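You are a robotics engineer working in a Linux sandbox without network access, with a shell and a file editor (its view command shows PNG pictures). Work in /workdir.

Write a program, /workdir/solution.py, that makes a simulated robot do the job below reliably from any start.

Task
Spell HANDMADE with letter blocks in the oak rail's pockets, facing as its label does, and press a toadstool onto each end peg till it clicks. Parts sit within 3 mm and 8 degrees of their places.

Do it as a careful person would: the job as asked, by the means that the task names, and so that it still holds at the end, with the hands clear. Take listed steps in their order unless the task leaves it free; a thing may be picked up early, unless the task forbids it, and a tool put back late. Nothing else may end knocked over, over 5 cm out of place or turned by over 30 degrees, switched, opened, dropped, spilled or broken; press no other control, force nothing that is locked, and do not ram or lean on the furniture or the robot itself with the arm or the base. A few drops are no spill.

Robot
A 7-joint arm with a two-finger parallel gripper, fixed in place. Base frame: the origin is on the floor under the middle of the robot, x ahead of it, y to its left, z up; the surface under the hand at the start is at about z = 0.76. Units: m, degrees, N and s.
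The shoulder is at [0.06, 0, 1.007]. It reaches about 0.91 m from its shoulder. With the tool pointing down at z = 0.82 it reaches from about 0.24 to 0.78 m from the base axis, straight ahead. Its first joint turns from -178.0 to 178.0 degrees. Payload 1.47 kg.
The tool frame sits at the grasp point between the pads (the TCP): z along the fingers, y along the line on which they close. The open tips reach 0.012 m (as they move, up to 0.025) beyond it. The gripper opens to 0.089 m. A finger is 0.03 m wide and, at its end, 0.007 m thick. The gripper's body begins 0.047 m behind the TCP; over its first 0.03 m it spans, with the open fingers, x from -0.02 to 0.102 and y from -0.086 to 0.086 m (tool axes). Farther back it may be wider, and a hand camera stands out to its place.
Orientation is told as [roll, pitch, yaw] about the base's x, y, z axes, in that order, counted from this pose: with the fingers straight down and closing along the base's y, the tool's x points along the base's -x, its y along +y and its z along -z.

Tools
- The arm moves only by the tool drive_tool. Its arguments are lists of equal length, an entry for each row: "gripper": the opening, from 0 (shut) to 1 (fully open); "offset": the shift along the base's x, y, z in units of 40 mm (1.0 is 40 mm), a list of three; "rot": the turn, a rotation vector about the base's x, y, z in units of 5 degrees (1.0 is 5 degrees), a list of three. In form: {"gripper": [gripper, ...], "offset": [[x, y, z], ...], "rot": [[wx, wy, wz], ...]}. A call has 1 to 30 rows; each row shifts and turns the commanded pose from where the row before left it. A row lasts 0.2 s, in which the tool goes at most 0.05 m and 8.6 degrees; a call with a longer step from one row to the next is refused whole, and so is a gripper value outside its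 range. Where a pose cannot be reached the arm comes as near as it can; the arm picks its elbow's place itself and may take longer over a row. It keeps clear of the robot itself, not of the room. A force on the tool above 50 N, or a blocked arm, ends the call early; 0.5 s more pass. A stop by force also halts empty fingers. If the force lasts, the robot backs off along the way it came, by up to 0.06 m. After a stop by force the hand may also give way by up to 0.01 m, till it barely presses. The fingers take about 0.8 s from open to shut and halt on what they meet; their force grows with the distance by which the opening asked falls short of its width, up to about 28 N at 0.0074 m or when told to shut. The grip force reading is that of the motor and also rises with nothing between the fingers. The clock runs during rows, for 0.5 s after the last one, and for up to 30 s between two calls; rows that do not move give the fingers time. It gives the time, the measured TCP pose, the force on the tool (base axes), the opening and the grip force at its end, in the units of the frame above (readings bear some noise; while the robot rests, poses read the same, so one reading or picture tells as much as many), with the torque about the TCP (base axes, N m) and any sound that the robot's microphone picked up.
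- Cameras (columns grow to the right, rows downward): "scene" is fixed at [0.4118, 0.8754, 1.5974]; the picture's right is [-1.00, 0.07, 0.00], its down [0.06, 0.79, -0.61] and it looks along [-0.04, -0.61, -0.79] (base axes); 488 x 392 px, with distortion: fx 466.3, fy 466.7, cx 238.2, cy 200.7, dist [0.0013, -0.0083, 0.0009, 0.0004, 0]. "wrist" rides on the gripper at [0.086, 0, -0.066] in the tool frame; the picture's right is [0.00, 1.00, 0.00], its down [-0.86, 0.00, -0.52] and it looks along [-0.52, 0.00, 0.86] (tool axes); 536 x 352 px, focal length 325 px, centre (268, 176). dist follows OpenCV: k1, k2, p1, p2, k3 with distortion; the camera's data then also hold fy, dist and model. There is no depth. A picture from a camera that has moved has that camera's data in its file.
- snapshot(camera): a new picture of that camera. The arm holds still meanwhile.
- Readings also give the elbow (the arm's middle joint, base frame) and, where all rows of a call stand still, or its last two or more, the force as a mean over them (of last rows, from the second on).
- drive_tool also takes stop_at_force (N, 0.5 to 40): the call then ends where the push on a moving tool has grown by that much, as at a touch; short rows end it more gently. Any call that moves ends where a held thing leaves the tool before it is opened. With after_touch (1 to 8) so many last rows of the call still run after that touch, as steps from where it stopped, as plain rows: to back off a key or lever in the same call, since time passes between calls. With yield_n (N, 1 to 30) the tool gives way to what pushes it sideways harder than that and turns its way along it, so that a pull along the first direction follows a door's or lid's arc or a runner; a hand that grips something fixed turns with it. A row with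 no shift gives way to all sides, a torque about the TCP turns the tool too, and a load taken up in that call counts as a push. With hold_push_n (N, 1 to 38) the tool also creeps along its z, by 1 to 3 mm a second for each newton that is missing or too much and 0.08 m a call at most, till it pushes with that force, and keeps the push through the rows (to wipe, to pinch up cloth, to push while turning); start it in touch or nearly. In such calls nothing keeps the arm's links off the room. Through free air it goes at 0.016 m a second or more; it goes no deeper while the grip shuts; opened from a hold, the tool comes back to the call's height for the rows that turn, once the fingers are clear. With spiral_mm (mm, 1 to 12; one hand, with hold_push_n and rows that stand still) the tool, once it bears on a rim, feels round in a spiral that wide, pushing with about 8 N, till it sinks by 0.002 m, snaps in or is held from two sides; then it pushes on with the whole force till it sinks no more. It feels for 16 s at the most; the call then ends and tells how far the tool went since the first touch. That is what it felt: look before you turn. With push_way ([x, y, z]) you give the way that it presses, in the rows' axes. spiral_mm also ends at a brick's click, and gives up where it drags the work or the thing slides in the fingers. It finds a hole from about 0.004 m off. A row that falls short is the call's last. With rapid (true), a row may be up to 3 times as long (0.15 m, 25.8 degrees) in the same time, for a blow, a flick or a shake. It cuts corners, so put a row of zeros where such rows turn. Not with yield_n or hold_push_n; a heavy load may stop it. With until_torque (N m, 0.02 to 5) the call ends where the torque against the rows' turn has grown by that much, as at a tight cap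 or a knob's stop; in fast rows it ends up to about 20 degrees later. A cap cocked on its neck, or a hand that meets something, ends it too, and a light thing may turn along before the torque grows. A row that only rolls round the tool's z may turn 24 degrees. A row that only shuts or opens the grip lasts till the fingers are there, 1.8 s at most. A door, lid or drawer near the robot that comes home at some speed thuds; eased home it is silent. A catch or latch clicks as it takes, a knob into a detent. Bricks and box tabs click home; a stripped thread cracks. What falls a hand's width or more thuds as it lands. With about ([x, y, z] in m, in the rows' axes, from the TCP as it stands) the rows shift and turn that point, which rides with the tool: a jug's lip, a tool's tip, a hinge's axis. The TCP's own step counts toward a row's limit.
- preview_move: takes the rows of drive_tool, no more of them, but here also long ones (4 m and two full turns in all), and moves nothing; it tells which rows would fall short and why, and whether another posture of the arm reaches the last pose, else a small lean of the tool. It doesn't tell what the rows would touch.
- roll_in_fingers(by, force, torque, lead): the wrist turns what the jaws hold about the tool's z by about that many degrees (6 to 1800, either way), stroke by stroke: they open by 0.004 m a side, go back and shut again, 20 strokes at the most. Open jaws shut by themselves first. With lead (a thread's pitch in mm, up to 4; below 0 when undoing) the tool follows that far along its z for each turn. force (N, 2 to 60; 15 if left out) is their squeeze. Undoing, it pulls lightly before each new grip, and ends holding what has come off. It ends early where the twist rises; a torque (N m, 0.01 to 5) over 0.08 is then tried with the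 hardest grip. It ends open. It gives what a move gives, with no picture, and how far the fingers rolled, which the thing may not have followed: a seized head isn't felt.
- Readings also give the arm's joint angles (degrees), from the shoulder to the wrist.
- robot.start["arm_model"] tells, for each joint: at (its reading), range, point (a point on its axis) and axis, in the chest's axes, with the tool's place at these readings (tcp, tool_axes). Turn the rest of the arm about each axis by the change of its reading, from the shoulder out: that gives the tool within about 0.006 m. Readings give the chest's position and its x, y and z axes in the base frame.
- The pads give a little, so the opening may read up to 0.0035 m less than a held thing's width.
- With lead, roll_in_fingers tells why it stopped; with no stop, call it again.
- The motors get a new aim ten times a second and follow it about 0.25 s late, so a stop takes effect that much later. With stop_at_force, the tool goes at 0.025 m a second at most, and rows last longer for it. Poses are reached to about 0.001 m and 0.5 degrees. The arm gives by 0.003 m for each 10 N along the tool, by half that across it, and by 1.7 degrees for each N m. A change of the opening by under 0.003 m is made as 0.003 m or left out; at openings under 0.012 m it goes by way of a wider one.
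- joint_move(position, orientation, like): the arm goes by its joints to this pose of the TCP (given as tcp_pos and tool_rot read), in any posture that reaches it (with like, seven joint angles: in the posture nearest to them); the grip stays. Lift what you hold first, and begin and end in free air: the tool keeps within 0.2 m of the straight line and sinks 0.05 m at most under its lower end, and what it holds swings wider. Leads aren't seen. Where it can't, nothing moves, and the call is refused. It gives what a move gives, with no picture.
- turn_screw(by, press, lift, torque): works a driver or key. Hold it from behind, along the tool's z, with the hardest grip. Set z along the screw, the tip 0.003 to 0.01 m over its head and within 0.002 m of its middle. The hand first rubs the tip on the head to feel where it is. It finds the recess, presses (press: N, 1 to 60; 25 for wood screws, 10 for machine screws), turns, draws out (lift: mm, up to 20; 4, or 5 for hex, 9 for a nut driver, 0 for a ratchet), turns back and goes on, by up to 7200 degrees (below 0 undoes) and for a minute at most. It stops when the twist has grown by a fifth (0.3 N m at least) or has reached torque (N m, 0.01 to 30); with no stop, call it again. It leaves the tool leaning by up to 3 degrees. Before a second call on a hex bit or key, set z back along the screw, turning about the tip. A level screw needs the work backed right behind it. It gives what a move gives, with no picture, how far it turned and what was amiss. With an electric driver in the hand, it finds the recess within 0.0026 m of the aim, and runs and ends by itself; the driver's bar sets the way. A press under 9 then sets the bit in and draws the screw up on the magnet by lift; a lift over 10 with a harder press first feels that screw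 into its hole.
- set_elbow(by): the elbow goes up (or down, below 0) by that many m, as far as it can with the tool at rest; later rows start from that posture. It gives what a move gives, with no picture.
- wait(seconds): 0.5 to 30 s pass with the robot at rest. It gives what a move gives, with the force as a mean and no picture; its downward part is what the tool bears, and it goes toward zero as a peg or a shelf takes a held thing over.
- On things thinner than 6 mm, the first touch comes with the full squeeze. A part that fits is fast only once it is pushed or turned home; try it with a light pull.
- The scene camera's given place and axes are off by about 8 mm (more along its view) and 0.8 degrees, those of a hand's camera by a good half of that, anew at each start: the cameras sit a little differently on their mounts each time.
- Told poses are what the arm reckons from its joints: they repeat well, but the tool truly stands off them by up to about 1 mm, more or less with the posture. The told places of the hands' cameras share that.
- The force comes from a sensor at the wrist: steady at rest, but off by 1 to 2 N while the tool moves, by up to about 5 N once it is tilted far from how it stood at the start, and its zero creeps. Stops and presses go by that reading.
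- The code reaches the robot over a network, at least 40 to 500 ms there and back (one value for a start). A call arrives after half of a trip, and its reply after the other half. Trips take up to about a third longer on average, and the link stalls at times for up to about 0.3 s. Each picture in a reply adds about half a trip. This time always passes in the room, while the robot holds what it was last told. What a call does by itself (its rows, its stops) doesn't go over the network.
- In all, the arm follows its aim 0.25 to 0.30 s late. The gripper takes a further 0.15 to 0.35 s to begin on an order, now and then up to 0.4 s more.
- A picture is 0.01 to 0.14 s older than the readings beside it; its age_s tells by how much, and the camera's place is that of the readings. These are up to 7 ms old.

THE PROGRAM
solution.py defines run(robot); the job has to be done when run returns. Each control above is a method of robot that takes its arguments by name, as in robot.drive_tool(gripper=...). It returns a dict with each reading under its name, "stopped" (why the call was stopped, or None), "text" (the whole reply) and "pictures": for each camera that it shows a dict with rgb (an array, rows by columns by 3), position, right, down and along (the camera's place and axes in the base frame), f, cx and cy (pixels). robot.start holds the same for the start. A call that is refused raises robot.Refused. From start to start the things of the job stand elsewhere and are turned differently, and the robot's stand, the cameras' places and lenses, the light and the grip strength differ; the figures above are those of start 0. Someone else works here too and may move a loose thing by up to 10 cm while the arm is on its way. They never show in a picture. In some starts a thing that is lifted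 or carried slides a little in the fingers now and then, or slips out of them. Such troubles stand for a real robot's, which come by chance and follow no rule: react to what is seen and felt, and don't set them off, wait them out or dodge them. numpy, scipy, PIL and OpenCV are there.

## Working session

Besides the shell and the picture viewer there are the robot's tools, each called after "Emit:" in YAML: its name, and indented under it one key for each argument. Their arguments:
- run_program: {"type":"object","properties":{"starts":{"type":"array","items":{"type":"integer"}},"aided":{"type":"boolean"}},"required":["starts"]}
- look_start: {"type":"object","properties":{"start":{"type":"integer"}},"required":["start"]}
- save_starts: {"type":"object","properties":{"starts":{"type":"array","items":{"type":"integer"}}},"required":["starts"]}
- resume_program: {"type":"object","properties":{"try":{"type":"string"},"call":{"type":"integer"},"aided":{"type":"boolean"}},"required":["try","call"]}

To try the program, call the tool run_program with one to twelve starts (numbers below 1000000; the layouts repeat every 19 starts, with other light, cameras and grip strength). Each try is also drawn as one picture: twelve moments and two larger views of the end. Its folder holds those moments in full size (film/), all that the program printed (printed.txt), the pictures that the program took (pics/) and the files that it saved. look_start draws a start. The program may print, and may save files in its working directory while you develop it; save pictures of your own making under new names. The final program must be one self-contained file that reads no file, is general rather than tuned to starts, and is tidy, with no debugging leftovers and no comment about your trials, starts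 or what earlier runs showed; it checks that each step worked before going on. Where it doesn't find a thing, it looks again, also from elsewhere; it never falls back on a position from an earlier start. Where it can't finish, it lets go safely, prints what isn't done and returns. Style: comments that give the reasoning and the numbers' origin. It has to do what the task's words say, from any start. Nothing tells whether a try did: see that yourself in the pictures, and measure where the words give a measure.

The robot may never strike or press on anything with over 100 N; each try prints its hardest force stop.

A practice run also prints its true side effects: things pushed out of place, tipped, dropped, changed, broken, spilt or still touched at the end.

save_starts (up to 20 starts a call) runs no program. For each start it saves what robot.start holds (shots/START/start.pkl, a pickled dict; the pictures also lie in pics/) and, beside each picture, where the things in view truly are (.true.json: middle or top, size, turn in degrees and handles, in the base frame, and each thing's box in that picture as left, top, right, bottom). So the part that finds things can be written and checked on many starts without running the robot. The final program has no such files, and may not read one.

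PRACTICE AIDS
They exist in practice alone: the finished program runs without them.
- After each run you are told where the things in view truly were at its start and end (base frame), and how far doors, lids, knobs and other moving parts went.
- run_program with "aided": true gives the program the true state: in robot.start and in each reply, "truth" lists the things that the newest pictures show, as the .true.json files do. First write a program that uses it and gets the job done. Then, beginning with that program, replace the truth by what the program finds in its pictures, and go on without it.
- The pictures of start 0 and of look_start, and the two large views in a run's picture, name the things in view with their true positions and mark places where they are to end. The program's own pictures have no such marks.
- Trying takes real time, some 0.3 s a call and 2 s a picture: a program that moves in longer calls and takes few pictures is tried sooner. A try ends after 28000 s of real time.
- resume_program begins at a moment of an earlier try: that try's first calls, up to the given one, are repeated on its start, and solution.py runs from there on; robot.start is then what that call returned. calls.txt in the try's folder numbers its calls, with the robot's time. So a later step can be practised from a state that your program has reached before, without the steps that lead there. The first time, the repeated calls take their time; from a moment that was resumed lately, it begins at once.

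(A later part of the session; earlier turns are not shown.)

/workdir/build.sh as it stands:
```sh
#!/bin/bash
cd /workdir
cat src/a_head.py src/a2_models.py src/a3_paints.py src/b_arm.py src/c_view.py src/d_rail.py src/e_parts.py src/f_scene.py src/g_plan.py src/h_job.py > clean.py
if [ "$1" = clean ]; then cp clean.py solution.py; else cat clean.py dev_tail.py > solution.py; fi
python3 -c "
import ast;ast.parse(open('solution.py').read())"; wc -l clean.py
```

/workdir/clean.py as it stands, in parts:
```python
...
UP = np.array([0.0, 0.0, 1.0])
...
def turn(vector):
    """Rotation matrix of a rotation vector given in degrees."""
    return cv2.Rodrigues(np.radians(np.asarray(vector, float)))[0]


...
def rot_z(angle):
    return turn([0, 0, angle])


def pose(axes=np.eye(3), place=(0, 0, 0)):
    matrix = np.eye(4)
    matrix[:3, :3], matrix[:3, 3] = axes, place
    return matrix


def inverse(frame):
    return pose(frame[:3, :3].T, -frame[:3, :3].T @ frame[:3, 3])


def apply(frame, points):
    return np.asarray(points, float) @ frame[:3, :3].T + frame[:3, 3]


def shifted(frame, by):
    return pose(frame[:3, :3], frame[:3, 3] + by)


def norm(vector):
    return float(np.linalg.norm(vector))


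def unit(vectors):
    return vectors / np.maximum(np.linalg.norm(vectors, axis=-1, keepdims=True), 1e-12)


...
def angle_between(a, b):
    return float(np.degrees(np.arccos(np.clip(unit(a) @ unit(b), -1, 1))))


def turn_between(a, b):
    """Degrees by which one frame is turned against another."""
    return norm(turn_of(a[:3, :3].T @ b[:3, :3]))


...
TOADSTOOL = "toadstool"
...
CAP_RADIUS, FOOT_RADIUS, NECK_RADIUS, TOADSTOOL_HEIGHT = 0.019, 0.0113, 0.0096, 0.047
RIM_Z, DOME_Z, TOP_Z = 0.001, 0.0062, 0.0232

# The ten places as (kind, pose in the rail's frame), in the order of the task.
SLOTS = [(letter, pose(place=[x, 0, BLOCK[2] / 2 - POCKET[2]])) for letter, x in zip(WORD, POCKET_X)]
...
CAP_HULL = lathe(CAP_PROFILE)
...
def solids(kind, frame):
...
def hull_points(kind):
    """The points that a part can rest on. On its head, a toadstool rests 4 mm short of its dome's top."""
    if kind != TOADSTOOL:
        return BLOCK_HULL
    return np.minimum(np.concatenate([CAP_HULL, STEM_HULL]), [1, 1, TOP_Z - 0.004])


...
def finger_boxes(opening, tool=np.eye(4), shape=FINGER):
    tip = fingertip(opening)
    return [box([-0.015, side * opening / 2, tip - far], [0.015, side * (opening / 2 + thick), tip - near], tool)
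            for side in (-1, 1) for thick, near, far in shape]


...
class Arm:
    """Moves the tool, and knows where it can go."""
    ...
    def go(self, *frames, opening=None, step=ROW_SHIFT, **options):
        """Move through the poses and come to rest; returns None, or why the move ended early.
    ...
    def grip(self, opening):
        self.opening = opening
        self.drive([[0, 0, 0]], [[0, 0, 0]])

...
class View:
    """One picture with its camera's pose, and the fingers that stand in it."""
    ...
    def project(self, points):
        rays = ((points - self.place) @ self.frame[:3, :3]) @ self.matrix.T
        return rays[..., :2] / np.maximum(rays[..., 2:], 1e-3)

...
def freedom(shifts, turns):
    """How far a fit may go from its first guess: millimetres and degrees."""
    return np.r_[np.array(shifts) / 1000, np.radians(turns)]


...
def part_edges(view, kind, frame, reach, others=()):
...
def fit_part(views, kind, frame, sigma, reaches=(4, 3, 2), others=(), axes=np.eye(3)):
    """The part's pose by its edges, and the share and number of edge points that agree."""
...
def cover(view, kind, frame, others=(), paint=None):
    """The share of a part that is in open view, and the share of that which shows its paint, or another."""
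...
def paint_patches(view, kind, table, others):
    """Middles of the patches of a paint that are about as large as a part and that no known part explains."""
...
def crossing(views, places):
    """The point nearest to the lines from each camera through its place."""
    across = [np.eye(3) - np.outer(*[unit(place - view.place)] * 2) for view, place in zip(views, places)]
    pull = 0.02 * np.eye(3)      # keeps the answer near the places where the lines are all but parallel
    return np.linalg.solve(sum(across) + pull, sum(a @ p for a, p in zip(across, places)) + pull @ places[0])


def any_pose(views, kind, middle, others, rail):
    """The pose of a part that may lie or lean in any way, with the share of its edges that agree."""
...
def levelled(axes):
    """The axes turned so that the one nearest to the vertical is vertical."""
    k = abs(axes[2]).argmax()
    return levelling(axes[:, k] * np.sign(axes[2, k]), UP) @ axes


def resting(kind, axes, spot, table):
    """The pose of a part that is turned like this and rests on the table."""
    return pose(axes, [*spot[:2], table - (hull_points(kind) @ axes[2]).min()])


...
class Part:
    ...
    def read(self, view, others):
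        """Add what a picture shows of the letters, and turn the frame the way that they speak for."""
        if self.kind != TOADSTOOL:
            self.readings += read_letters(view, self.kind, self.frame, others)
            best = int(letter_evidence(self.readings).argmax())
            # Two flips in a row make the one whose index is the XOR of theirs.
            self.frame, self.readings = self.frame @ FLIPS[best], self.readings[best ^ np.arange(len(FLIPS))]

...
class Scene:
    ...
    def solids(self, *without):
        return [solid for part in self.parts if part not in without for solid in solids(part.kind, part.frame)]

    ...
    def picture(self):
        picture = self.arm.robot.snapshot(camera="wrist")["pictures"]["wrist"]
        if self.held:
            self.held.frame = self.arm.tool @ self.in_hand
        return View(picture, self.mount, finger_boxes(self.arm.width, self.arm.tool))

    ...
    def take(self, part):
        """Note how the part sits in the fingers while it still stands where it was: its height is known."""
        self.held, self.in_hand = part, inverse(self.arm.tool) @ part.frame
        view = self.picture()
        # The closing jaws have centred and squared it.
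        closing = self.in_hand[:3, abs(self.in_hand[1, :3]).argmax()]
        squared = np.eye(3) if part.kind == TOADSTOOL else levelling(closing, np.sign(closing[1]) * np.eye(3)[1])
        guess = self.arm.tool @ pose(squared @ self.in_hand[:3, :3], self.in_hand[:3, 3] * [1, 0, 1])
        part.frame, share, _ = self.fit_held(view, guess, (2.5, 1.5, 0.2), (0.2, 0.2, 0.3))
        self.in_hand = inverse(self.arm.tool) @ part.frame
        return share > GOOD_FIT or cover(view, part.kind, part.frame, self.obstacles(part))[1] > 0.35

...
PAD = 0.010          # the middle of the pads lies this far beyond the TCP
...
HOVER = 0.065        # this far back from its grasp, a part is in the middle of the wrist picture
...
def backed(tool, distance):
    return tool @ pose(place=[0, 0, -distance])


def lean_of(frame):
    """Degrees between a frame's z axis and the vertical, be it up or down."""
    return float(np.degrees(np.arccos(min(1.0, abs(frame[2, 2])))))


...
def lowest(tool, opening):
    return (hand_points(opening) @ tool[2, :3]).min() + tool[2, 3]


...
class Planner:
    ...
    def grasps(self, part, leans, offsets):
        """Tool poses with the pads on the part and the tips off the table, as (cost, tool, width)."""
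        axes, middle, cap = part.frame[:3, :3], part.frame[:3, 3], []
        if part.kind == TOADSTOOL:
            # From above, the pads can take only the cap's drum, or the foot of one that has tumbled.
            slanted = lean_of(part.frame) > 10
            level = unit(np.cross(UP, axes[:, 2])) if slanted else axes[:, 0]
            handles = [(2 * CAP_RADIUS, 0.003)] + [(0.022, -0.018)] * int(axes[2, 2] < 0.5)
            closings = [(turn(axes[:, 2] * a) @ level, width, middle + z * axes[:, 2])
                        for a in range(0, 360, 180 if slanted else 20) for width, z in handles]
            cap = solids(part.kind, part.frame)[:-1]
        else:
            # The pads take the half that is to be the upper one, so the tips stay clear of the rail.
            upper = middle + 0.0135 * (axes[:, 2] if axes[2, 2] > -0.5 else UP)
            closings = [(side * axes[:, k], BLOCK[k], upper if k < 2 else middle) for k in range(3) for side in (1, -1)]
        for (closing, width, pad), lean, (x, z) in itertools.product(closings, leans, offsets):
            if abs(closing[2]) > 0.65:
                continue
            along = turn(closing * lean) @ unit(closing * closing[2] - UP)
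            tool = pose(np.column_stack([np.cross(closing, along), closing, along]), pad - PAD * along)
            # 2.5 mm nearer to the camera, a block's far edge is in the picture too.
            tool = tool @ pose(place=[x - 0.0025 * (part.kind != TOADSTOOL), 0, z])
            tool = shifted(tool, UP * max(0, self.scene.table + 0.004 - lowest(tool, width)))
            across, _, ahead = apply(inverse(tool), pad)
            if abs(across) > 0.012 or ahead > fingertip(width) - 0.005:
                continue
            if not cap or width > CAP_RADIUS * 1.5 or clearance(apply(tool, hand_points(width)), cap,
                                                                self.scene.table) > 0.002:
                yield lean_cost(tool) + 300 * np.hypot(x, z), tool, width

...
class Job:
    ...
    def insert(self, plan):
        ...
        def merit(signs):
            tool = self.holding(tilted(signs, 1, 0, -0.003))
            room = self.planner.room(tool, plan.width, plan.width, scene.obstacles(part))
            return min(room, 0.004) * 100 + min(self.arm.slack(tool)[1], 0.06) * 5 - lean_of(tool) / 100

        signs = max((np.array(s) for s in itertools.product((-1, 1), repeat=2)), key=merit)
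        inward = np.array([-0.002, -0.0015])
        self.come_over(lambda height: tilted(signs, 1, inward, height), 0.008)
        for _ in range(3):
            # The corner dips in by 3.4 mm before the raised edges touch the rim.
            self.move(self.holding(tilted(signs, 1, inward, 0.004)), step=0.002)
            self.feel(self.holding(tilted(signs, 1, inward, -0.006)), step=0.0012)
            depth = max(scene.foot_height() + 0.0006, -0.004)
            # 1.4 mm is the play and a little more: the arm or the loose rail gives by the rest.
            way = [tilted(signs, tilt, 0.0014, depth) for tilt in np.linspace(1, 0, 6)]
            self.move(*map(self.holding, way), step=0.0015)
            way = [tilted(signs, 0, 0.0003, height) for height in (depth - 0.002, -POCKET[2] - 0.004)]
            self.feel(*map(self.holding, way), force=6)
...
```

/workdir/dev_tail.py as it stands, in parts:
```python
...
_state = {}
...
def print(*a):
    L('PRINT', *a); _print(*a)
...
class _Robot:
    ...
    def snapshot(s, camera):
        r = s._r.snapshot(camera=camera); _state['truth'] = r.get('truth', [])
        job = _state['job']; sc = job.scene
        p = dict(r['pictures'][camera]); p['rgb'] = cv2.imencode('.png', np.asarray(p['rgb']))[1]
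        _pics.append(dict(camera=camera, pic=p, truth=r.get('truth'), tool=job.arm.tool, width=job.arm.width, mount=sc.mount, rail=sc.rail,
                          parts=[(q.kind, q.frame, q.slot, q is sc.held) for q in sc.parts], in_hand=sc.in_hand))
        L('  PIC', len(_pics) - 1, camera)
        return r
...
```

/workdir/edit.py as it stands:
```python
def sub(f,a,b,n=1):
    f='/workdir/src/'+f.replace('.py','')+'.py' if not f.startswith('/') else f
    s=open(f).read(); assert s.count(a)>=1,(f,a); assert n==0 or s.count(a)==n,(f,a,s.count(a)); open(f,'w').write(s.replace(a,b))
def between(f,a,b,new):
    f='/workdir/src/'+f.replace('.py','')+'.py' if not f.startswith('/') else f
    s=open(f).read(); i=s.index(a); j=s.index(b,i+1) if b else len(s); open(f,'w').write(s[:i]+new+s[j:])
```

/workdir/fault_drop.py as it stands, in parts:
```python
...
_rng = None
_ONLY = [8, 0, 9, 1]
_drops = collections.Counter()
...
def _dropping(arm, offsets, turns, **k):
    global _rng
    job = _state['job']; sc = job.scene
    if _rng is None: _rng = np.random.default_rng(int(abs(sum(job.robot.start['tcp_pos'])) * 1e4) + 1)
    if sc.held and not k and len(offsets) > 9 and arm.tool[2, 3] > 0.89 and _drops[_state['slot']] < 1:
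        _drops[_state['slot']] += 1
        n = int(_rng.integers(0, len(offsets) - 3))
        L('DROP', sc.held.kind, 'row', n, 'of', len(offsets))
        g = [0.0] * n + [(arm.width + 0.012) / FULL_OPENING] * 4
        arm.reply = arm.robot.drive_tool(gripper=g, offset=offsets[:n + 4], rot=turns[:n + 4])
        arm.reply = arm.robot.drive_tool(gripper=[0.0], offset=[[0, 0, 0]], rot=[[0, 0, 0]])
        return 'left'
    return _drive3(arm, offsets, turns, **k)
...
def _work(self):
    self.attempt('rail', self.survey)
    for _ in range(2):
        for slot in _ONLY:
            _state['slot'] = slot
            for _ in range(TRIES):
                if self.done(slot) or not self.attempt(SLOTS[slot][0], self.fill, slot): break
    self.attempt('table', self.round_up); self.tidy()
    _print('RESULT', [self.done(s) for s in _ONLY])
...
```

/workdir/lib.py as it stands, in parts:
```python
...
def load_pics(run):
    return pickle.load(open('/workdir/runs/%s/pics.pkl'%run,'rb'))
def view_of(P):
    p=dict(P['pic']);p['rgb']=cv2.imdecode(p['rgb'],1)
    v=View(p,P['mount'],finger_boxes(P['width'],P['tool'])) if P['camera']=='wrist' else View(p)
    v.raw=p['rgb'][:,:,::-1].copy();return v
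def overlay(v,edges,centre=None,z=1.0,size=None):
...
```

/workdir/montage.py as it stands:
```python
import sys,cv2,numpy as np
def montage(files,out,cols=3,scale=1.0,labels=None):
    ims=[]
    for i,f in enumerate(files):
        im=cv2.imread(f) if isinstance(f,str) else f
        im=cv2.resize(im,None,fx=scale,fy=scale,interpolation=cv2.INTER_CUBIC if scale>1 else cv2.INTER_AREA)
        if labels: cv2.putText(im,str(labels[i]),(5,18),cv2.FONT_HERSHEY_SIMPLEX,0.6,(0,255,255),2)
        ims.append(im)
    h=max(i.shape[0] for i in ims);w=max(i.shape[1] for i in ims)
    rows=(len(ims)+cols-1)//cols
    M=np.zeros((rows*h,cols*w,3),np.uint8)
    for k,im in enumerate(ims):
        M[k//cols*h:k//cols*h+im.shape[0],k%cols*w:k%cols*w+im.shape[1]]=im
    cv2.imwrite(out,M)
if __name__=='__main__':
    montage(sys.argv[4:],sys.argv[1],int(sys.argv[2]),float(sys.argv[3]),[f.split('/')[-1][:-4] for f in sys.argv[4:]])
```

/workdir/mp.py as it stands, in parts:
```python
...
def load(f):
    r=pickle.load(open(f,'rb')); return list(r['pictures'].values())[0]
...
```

```bash
cd /workdir && cat > t45.py <<'E'
from lib import *
from montage import montage
import json
P=load_pics('033_start1007'); mount=P[14]['mount']; rail=P[14]['rail']; print(repr(mount.round(6).tolist())); print(rail[:3,3])
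c2t=inverse(P[5]['tool'])@view_of(P[5]).told
def V(n,width=FULL_OPENING):
    f='runs/032_start1007/pics/%03d_wrist'%n; j=json.load(open(f+'.json')); raw=cv2.imread(f+'.png'); j['rgb']=raw[:,:,::-1]
    tool=View(j).told@inverse(c2t)
    v=View(j,mount,finger_boxes(width,tool)); v.raw=raw; v.tool=tool; return v
ims=[];labs=[]
def show(v,f,l): ims.append(overlay(v,part_edges(v,TOADSTOOL,f,2),v.project(f[:3,3]),2.0,(400,330))); labs.append(l)
def desc(f): return '%s tilt %.0f axis %s'%(np.round(f[:3,3]*1000,1),angle_between(f[:3,2],UP),np.round(f[:3,2],2))
table=rail[2,3]-.04
for a,b,h,g,w in ((212,216,223,227,.054),(246,249,257,260,.054)):
    views=[V(a),V(b)]
    pl=[min(paint_patches(v,TOADSTOOL,table,[]),key=lambda p:norm(p-[.365,.616,.78])) for v in views]
    f,share=any_pose(views,TOADSTOOL,crossing(views,pl),[],rail); print('any',desc(f),share)
    flat=resting(TOADSTOOL,levelled(f[:3,:3]),f[:3,3],table); print(' flat',desc(flat),norm((flat-f)[:3,3]),turn_between(flat,f))
    if norm((flat - f)[:3, 3]) < 0.003 and turn_between(flat, f) < 7: f,share,_=fit_part(views,TOADSTOOL,flat,ON_TABLE,(5,4,3,2)); print(' snapped',desc(f),share)
    show(views[0],f,a)
    v=V(h,w); f2,share,count=fit_part([v],TOADSTOOL,f,ON_TABLE,(6,4,3,2)); print('hover',desc(f2),share,count); show(v,f2,h)
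    f3,share,count=fit_part(views+[v],TOADSTOOL,f,TUMBLED,(7,5,4,3,2)); print('all three',desc(f3),share,count); show(v,f3,'%d free'%h)
    v=V(g,.037); ih=inverse(v.tool)@f2; guess=v.tool@pose(ih[:3,:3],ih[:3,3]*[1,0,1])
    f4,share,count=fit_part([v],TOADSTOOL,guess,freedom((2.5,1.5,.2),(.2,.2,.3)),(7,5,3,2),(),v.tool[:3,:3]); print('take',desc(f4),share,count,cover(v,TOADSTOOL,f4),'lean',lean_of(v.tool),v.tool[:3,3]); show(v,f4,g)
montage(ims,'v/a.png',4,1.0,labs)
E
python3 t45.py
```

```text
[[0.999982, 0.001984, 0.005634, 0.002124], [-0.002026, 0.999971, 0.007286, -0.000727], [-0.00562, -0.007298, 0.999958, -0.001419], [0.0, 0.0, 0.0, 1.0]]
[0.55 0.37 0.8 ]
any [378.5 616.7 779.6] tilt 180 axis [ 0.   -0.01 -1.  ] 0.8767123287671232
 flat [378.5 616.7 779.8] tilt 180 axis [-0.  0. -1.] 0.00014810852895585924 0.29022579092984224
 snapped [378.5 616.7 779.6] tilt 180 axis [ 0. -0. -1.] 0.8715596330275229
hover [377.  616.2 779.7] tilt 180 axis [ 0. -0. -1.] 0.7394366197183099 105
all three [378.5 616.6 779.4] tilt 180 axis [-0. -0. -1.] 0.7437325905292479 267
take [376.3 616.  779.1] tilt 180 axis [ 0.  0. -1.] 0.14124293785310735 25 (np.float64(0.9890813663256389), np.float64(0.08629844553860778)) lean 35.19485753833538 [0.37 0.62 0.79]
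any [340.3 649.6 779.7] tilt 180 axis [ 0.  0. -1.] 0.8733031674208145
 flat [340.3 649.6 779.8] tilt 180 axis [ 0.  0. -1.] 2.2765048896533635e-05 0.11394838980209666
 snapped [340.3 649.7 779.7] tilt 180 axis [ 0.  0. -1.] 0.8648648648648649
hover [339.1 649.3 779.5] tilt 180 axis [ 0. -0. -1.] 0.7092198581560284 100
all three [340.3 649.7 779.4] tilt 179 axis [-0.01 -0.01 -1.  ] 0.7728531855955678 279
take [339.8 649.2 780. ] tilt 180 axis [ 0. -0. -1.] 0.18857142857142858 33 (np.float64(0.997819744662251), np.float64(0.17416381765391634)) lean 35.15586155053231 [0.34 0.65 0.79]
```

View /workdir/v/a.png

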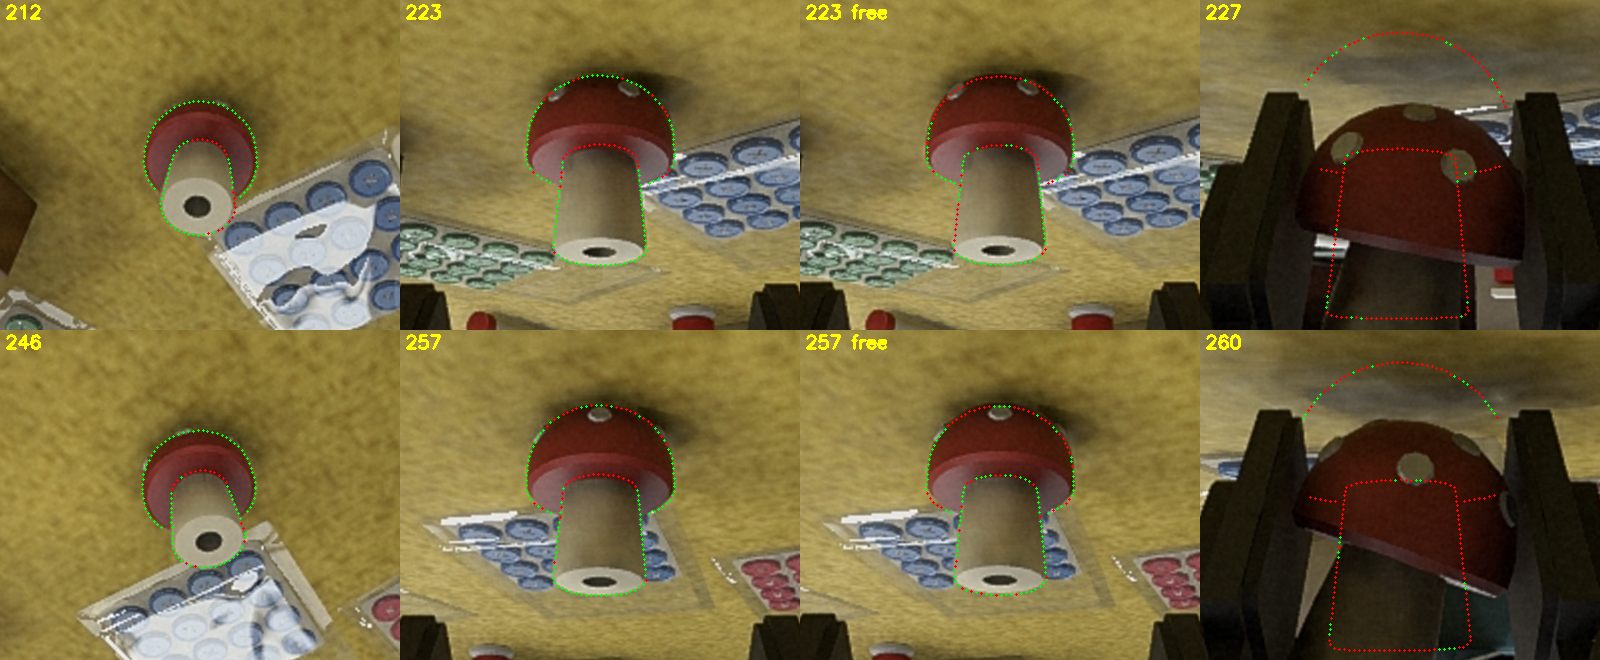

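```bash
cd /workdir && cat > solution.py <<'E'
def run(robot):
    r = robot.snapshot(camera="wrist")
    print([t for t in r.get("truth", []) if "toad" in t["name"]])
    print({k: robot.start.get(k) for k in ("tcp_pos", "tool_rot", "gripper_width")})
E
grep -l "tilt 180\|tilt 179" runs/*/log.txt | head -30; grep -h "IDENTIFIED toadstool.*tilt 1[78]" runs/*/log.txt | head -20
```

```text
runs/015_start10/log.txt
runs/015_start12/log.txt
runs/015_start13/log.txt
runs/015_start4/log.txt
runs/015_start8/log.txt
runs/017_start12/log.txt
runs/017_start2/log.txt
runs/017_start4/log.txt
runs/018_start5/log.txt
runs/018_start9/log.txt
    IDENTIFIED toadstool None [-285.8  -86.8  -20.3][-178.2  -25.5    0. ] err [ 0.3 -1.6  0.4] yaw -30/-71 tilt 180/180
    IDENTIFIED toadstool None [-285.8  -86.8  -20.3][-108.1  143.9    0. ] err [ 0.2 -1.6  0.3] yaw -153/-71 tilt 180/180
    IDENTIFIED toadstool None [-285.9  -86.8  -20.6][-160.8  -80.9   -0. ] err [ 0.2 -1.5  0.1] yaw 7/-71 tilt 180/180
    IDENTIFIED toadstool None [ 258.8 -126.7  -20.8][-177.2  -31.7   -0. ] err [ 1.1 -1.6 -0.2] yaw -26/76 tilt 180/180
    IDENTIFIED toadstool None [ 258.8 -126.9  -20.5][-72.8 164.6  -0. ] err [ 1.  -1.7  0.2] yaw -179/76 tilt 180/180
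    IDENTIFIED toadstool None [-439.4 -201.1  -20.9][  -7.6 -179.8   -0. ] err [ 0.6 -0.6  0.1] yaw 129/6 tilt 180/180
    IDENTIFIED toadstool None [-439.7 -201.1  -21.1][-172.4   51.7    0. ] err [ 0.4 -0.5 -0.1] yaw -80/6 tilt 180/180
    IDENTIFIED toadstool None [-439.4 -201.1  -21.1][  -1.9 -180.    -0. ] err [ 0.6 -0.6 -0.1] yaw 132/6 tilt 180/180
    IDENTIFIED toadstool None [237.9 -90.4 -20.7][-17.1 179.2   0. ] err [ 0.5 -2.1 -0. ] yaw 146/-105 tilt 180/180
    IDENTIFIED toadstool None [101.3 -54.9 -20.5][-149.3 -100.6   -0. ] err [0.8 0.2 0.2] yaw 22/-38 tilt 180/180
    IDENTIFIED toadstool None [-267.4    0.1  -20.9][-100.6 -149.3    0. ] err [ 0.7  0.9 -0.3] yaw 68/130 tilt 180/180
    IDENTIFIED toadstool None [-341.9   44.6  -20.9][-96.5 151.9   0. ] err [ 1.7 -1.2  0.5] yaw -160/103 tilt 180/180
```

Emit:
resume_program:
  try: "032_start1007"
  call: 187
  aided: true

```text
start 1007: the program ran to its end; ended at 416 s after 1 calls; force stops 0; side effects: none; picture: runs/037_start1007/film.png
truly, at the start (base frame, m): oak sign rail middle [0.551, 0.368, 0.785], turned -47.0 degrees; red letter block middle [0.736, 0.315, 0.785], turned -21.0 degrees; blue letter block middle [0.255, 0.438, 0.785], turned -85.0 degrees; green letter block middle [0.425, 0.37, 0.785], turned 87.0 degrees; orange letter block middle [0.62, 0.19, 0.785], turned 12.0 degrees; purple letter block middle [0.353, 0.416, 0.785], turned 47.0 degrees; blue letter block middle [0.644, 0.134, 0.785], turned -9.0 degrees; orange letter block middle [0.466, 0.276, 0.785], turned -148.0 degrees; pink letter block middle [0.67, 0.372, 0.785], turned 8.0 degrees; wooden toadstool middle [0.248, 0.615, 0.783], turned -46.0 degrees; wooden toadstool middle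 [0.767, 0.122, 0.783], turned 44.0 degrees
truly, at the end (base frame, m): oak sign rail middle [0.551, 0.367, 0.785], turned -47.0 degrees; red letter block middle [0.445, 0.478, 0.813], turned -46.0 degrees; blue letter block middle [0.475, 0.446, 0.813], turned -46.0 degrees; green letter block middle [0.505, 0.414, 0.813], turned -46.0 degrees; orange letter block middle [0.626, 0.286, 0.813], turned -46.0 degrees; purple letter block middle [0.566, 0.351, 0.813], turned -46.0 degrees; blue letter block middle [0.596, 0.318, 0.813], turned -46.0 degrees; orange letter block middle [0.535, 0.383, 0.813], turned -46.0 degrees; pink letter block middle [0.656, 0.254, 0.813], turned -46.0 degrees; wooden toadstool middle [0.379, 0.615, 0.779], turned -115.0 degrees; wooden toadstool middle [0.767, 0.122, 0.783], turned 44.0 degrees; black letter block middle [0.254, 0.523, 0.785], turned -39.0 degrees; bag of carded blue buttons middle [0.445, 0.693, 0.765], turned -50.0 degrees; bag of carded green buttons middle [0.535, 0.585, 0.765], turned -31.0 degrees; bag of carded red buttons middle [0.42, 0.81, 0.765], turned -41.0 degrees; thread spool middle [0.611, 0.697, 0.781], turned -45.0 degrees
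[{'name': 'wooden toadstool', 'centre': [0.379, 0.615, 0.779], 'size': [0.038, 0.038, 0.047], 'yaw': -115.0, 'tilt': 180, 'foot_top_z': [0.755, 0.802]}, {'name': 'wooden toadstool', 'centre': [0.767, 0.122, 0.783], 'size': [0.038, 0.038, 0.047], 'yaw': 44.0, 'tilt': 0, 'foot_top_z': [0.76, 0.807]}]
{'tcp_pos': [0.337, 0.611, 0.8466], 'tool_rot': [0.1, -34.7, 7.2], 'gripper_width': 0.0536}
```

```bash
cd /workdir && for f in runs/01[5-9]*/log.txt; do awk -v F=$f '/ PICK toadstool.*tilt 1[678][0-9]->/{print substr(F,6,14), substr($0,1,200); n=8; next} n>0{ if ($0 ~ /PRINT|held toad|SET_DOWN|stopped in/) print "      ", substr($0,1,170); n--}' $f; done | sed 's/\[[^]]*\]\[[^]]*\]//g' | head -90
```

```text
017_start12/lo  PICK toadstool  lean 35->65 w 0.022 0.038 tilt 180->80 goal  None cpu 14
       PRINT toadstool: things aren't as they were last seen
017_start12/lo  PICK toadstool  lean 35->65 w 0.022 0.03 tilt 180->80 goal  None cpu 18
       PRINT toadstool: things aren't as they were last seen
017_start12/lo  PICK toadstool  lean 35->65 w 0.022 0.03 tilt 180->80 goal  None cpu 22
       PRINT toadstool: things aren't as they were last seen
017_start12/lo  PICK toadstool  lean 35->65 w 0.022 0.038 tilt 180->80 goal  None cpu 28
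       PRINT toadstool: there is no room for the fingers
017_start12/lo  PICK toadstool  lean 0->0 w 0.022 0.038 tilt 180->180 goal  None cpu 44
       PRINT toadstool: things aren't as they were last seen
017_start12/lo  PICK toadstool  lean 35->65 w 0.022 0.038 tilt 180->80 goal  None cpu 50
           held toadstool slid [-4.2 -0.9 -0.2] [ 0.1 -0.  -0.1] share 0.57 err [-2.5  3.7 -1.5] yaw 10/-71 tilt 180/180
017_start12/lo  PICK toadstool  lean 35->65 w 0.038 0.054 tilt 180->80 goal  None cpu 67
       PRINT toadstool: things aren't as they were last seen
017_start12/lo  PICK toadstool  lean 35->65 w 0.038 0.054 tilt 180->80 goal  None cpu 73
       PRINT toadstool: things aren't as they were last seen
017_start12/lo  PICK toadstool  lean 35->65 w 0.038 0.054 tilt 180->80 goal  None cpu 78
       PRINT toadstool: things aren't as they were last seen
017_start12/lo  PICK toadstool  lean 35->65 w 0.038 0.054 tilt 180->80 goal  None cpu 82
           held toadstool slid [-0.4  0.8 -0.1] [ 0. -0. -0.] share 0.25 err [ 1.  -2.4 -5.4] yaw -101/75 tilt 180/168
017_start12/lo  PICK toadstool  lean 35->65 w 0.038 0.054 tilt 180->80 goal  None cpu 103
       PRINT toadstool: things aren't as they were last seen
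017_start12/lo  PICK toadstool  lean 35->65 w 0.038 0.054 tilt 180->80 goal  None cpu 108
       PRINT toadstool: things aren't as they were last seen
017_start12/lo  PICK toadstool  lean 35->65 w 0.038 0.054 tilt 180->80 goal  None cpu 112
       PRINT toadstool: things aren't as they were last seen
017_start12/lo  PICK toadstool  lean 35->65 w 0.038 0.054 tilt 180->80 goal  None cpu 117
       PRINT toadstool: things aren't as they were last seen
017_start12/lo  PICK toadstool  lean 35->65 w 0.038 0.054 tilt 180->80 goal  None cpu 122
       PRINT toadstool: things aren't as they were last seen
017_start12/lo  PICK toadstool  lean 35->65 w 0.038 0.054 tilt 180->80 goal  None cpu 126
       PRINT toadstool: things aren't as they were last seen
017_start2/log  PICK toadstool  lean 35->65 w 0.038 0.054 tilt 180->80 goal  None cpu 25
           held toadstool slid [-2.  -0.5 -0.1] [-0.1  0.1  0.2] share 0.22 err [-0.6 -0.1 -3.8] yaw 134/-104 tilt 180/173
018_start5/log  PICK toadstool  lean 45->55 w 0.022 0.038 tilt 180->80 goal  None cpu 42
           held toadstool slid [-1.7  1.3 -0. ] [-0.  0.  0.] share 0.31 err [ 2.4  1.  -3.3] yaw 68/130 tilt 180/179
018_start9/log  PICK toadstool  lean 65->35 w 0.038 0.054 tilt 180->80 goal  None cpu 34
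           held toadstool slid [2.4 0.8 0.2] [0.  0.1 0. ] share 0.08 err [  2.2  -3.7 -18.5] yaw -160/109 tilt 180/151
```

```bash
cd /workdir && cat > exp4.py <<'E'

def run(robot):
    arm = Arm(robot)
    def truth():
        r = robot.snapshot(camera="wrist")
        c = [t for t in r["truth"] if "toad" in t["name"] and t["centre"][1] > 0.45]
        return (np.array(c[0]["centre"]), c[0]["tilt"]) if c else (None, None)
    def trial(name, lean, z, off, width, soft=False):
        c, tilt = truth()
        if c is None or tilt < 172: return print(name, 'skipped', c, tilt)
        c = c + [0, 0.0012, 0]; c[2] = 0.7796
        closing = rot_z(7) @ [0, 1, 0]
        along = turn(closing * -lean) @ -UP
        pad = c - UP * z
        tool = pose(np.column_stack([np.cross(closing, along), closing, along]), pad - PAD * along) @ pose(place=[off[0], 0, off[1]])
        tool = shifted(tool, UP * max(0, 0.764 - lowest(tool, width)))
        arm.go(backed(tool, HOVER), opening=width + 0.016)
        s = arm.go(backed(tool, HOVER - 0.01), tool, step=0.005, stop_at_force=3.5)
        before = truth()
        if soft: arm.grip(width - 0.002); mid = truth(); print('   soft', mid, arm.width, arm.reply['stopped'])
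        arm.grip(0); g = arm.reply
        after = truth()
        print(name, 'lean', lean, 'lowest over rim %.1f' % ((lowest(tool, width) - 0.7786) * 1000), 'touch', bool(s), 'w', g['gripper_width'], 'F', g['wrist_force'], (g['stopped'] or '')[:70], 'before', before, 'after', after)
        arm.grip(width + 0.016); arm.go(backed(tool, HOVER), step=0.01); robot.wait(seconds=2)
    for args in TRIALS: trial(*args)
TRIALS = [('stem', 45, -0.0225, (0, -0.007), 0.022), ('stem', 35, -0.0225, (0, -0.007), 0.022), ('stem', 45, -0.027, (0, -0.005), 0.022), ('stem', 55, -0.027, (0, 0), 0.022),
  ('stem', 20, -0.0225, (0, -0.004), 0.022), ('cap soft', 35, 0.003, (0, 0), 0.038, True), ('cap', 10, 0.003, (0, 0), 0.038), ('cap', 35, 0.003, (0, 0), 0.038)]
E
cat clean.py exp4.py > solution.py
```

```text
(no output)
```

Emit:
resume_program:
  try: "032_start1007"
  call: 187
  aided: true

```text
start 1007: the program ran to its end; ended at 544 s after 74 calls; force stops 0; side effects: none; picture: runs/038_start1007/film.png
truly, at the start (base frame, m): oak sign rail middle [0.551, 0.368, 0.785], turned -47.0 degrees; red letter block middle [0.736, 0.315, 0.785], turned -21.0 degrees; blue letter block middle [0.255, 0.438, 0.785], turned -85.0 degrees; green letter block middle [0.425, 0.37, 0.785], turned 87.0 degrees; orange letter block middle [0.62, 0.19, 0.785], turned 12.0 degrees; purple letter block middle [0.353, 0.416, 0.785], turned 47.0 degrees; blue letter block middle [0.644, 0.134, 0.785], turned -9.0 degrees; orange letter block middle [0.466, 0.276, 0.785], turned -148.0 degrees; pink letter block middle [0.67, 0.372, 0.785], turned 8.0 degrees; wooden toadstool middle [0.248, 0.615, 0.783], turned -46.0 degrees; wooden toadstool middle [0.767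, 0.122, 0.783], turned 44.0 degrees
truly, at the end (base frame, m): oak sign rail middle [0.551, 0.367, 0.785], turned -47.0 degrees; red letter block middle [0.445, 0.478, 0.813], turned -46.0 degrees; blue letter block middle [0.475, 0.446, 0.813], turned -46.0 degrees; green letter block middle [0.505, 0.414, 0.813], turned -46.0 degrees; orange letter block middle [0.626, 0.286, 0.813], turned -46.0 degrees; purple letter block middle [0.566, 0.351, 0.813], turned -46.0 degrees; blue letter block middle [0.596, 0.318, 0.813], turned -46.0 degrees; orange letter block middle [0.535, 0.383, 0.813], turned -46.0 degrees; pink letter block middle [0.656, 0.254, 0.813], turned -46.0 degrees; wooden toadstool middle [0.371, 0.625, 0.779], turned -111.0 degrees; wooden toadstool middle [0.767, 0.122, 0.783], turned 44.0 degrees; black letter block middle [0.254, 0.523, 0.785], turned -39.0 degrees; bag of carded blue buttons middle [0.445, 0.693, 0.765], turned -50.0 degrees; bag of carded red buttons middle [0.42, 0.81, 0.765], turned -41.0 degrees; bag of carded green buttons middle [0.535, 0.585, 0.765], turned -31.0 degrees; thread spool middle [0.611, 0.697, 0.781], turned -45.0 degrees
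stem lean 45 lowest over rim -4.8 touch False w 0.0227 F [-0.4, -0.2, 0.4]  before (array([0.379, 0.615, 0.779]), 180) after (array([0.378, 0.615, 0.784]), 180)
stem lean 35 lowest over rim 8.0 touch False w 0.0227 F [-0.5, 0.0, 0.3]  before (array([0.377, 0.616, 0.783]), 180) after (array([0.377, 0.617, 0.784]), 178)
stem lean 45 lowest over rim -1.7 touch False w 0.0227 F [-0.2, 0.0, 0.4]  before (array([0.377, 0.616, 0.783]), 180) after (array([0.377, 0.617, 0.784]), 179)
stem lean 55 lowest over rim -14.6 touch False w 0.0227 F [-0.3, -0.1, 0.6]  before (array([0.377, 0.616, 0.783]), 180) after (array([0.377, 0.617, 0.784]), 179)
stem lean 20 lowest over rim 7.6 touch False w 0.0224 F [-0.6, 0.0, 0.8]  before (array([0.377, 0.616, 0.783]), 180) after (array([0.377, 0.617, 0.784]), 179)
   soft (array([0.377, 0.617, 0.783]), 176) 0.0376 None
cap soft lean 35 lowest over rim -14.6 touch False w 0.0376 F [-0.8, -0.5, 0.6]  before (array([0.377, 0.616, 0.783]), 180) after (array([0.377, 0.617, 0.783]), 176)
cap lean 10 lowest over rim -14.6 touch False w 0.0376 F [-0.6, 0.1, 0.2]  before (array([0.377, 0.618, 0.779]), 180) after (array([0.377, 0.617, 0.794]), 165)
cap lean 35 lowest over rim -14.6 touch False w 0.0372 F [-0.4, -0.2, 0.6]  before (array([0.376, 0.623, 0.779]), 180) after (array([0.376, 0.623, 0.795]), 168)
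```

```bash
cd /workdir && python3 - <<'E'
from edit import *
sub('a2_models','''RIM_Z, DOME_Z, TOP_Z = 0.001, 0.0062, 0.0232
''','''RIM_Z, DOME_Z, TOP_Z = 0.001, 0.0062, 0.0232
SUNK = 0.004      # on its head it settles this far into the cloth, and it comes up again when it is gripped
''')
sub('a2_models','''    """The points that a part can rest on. On its head, a toadstool rests 4 mm short of its dome's top."""''','''    """The points that a part can rest on."""''')
sub('a2_models','TOP_Z - 0.004])','TOP_Z - SUNK])')
sub('g_plan','''            # From above, the pads can take only the cap's drum, or the foot of one that has tumbled.
            slanted = lean_of(part.frame) > 10
            level = unit(np.cross(UP, axes[:, 2])) if slanted else axes[:, 0]
            handles = [(2 * CAP_RADIUS, 0.003)] + [(0.022, -0.018)] * int(axes[2, 2] < 0.5)
''','''            # From above, the pads can take only the cap's drum, or the foot of one that has tumbled.
            # An upturned cap pops up between them, so there they take the foot's very end.
            slanted, upturned = lean_of(part.frame) > 10, axes[2, 2] < -0.5
            level = unit(np.cross(UP, axes[:, 2])) if slanted else axes[:, 0]
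            handles = [(2 * CAP_RADIUS, 0.003)] + [(0.022, -0.018)] * int(axes[2, 2] < 0.5)
            handles = [(0.022, -0.023)] if upturned else handles
''')
sub('g_plan','''            cap = solids(part.kind, part.frame)[:-1]''','''            cap = solids(part.kind, shifted(part.frame, UP * SUNK * upturned))[:-1]''')
sub('f_scene','''        self.held, self.in_hand = part, inverse(self.arm.tool) @ part.frame
        view = self.picture()
''','''        if part.kind == TOADSTOOL:      # it is SUNK no longer
            part.frame = shifted(part.frame, UP * max(0, self.table - apply(part.frame, CAP_HULL)[:, 2].min()))
        self.held, self.in_hand = part, inverse(self.arm.tool) @ part.frame
        view = self.picture()
''')
s=open('fault_drop.py').read().replace('_ONLY = [8, 0, 9, 1]','_ONLY = [8, 9]').replace("_drops[_state['slot']] < 1","_drops[_state['slot']] < 2 and angle_between((arm.tool @ sc.in_hand)[:3, 2], UP) < 25").replace("for _ in range(2):\n        for slot","for _ in range(3):\n        for slot")
open('fault_toad.py','w').write(s)
E
./build.sh && cat fault_toad.py >> solution.py
```

```text
2055 clean.py
```

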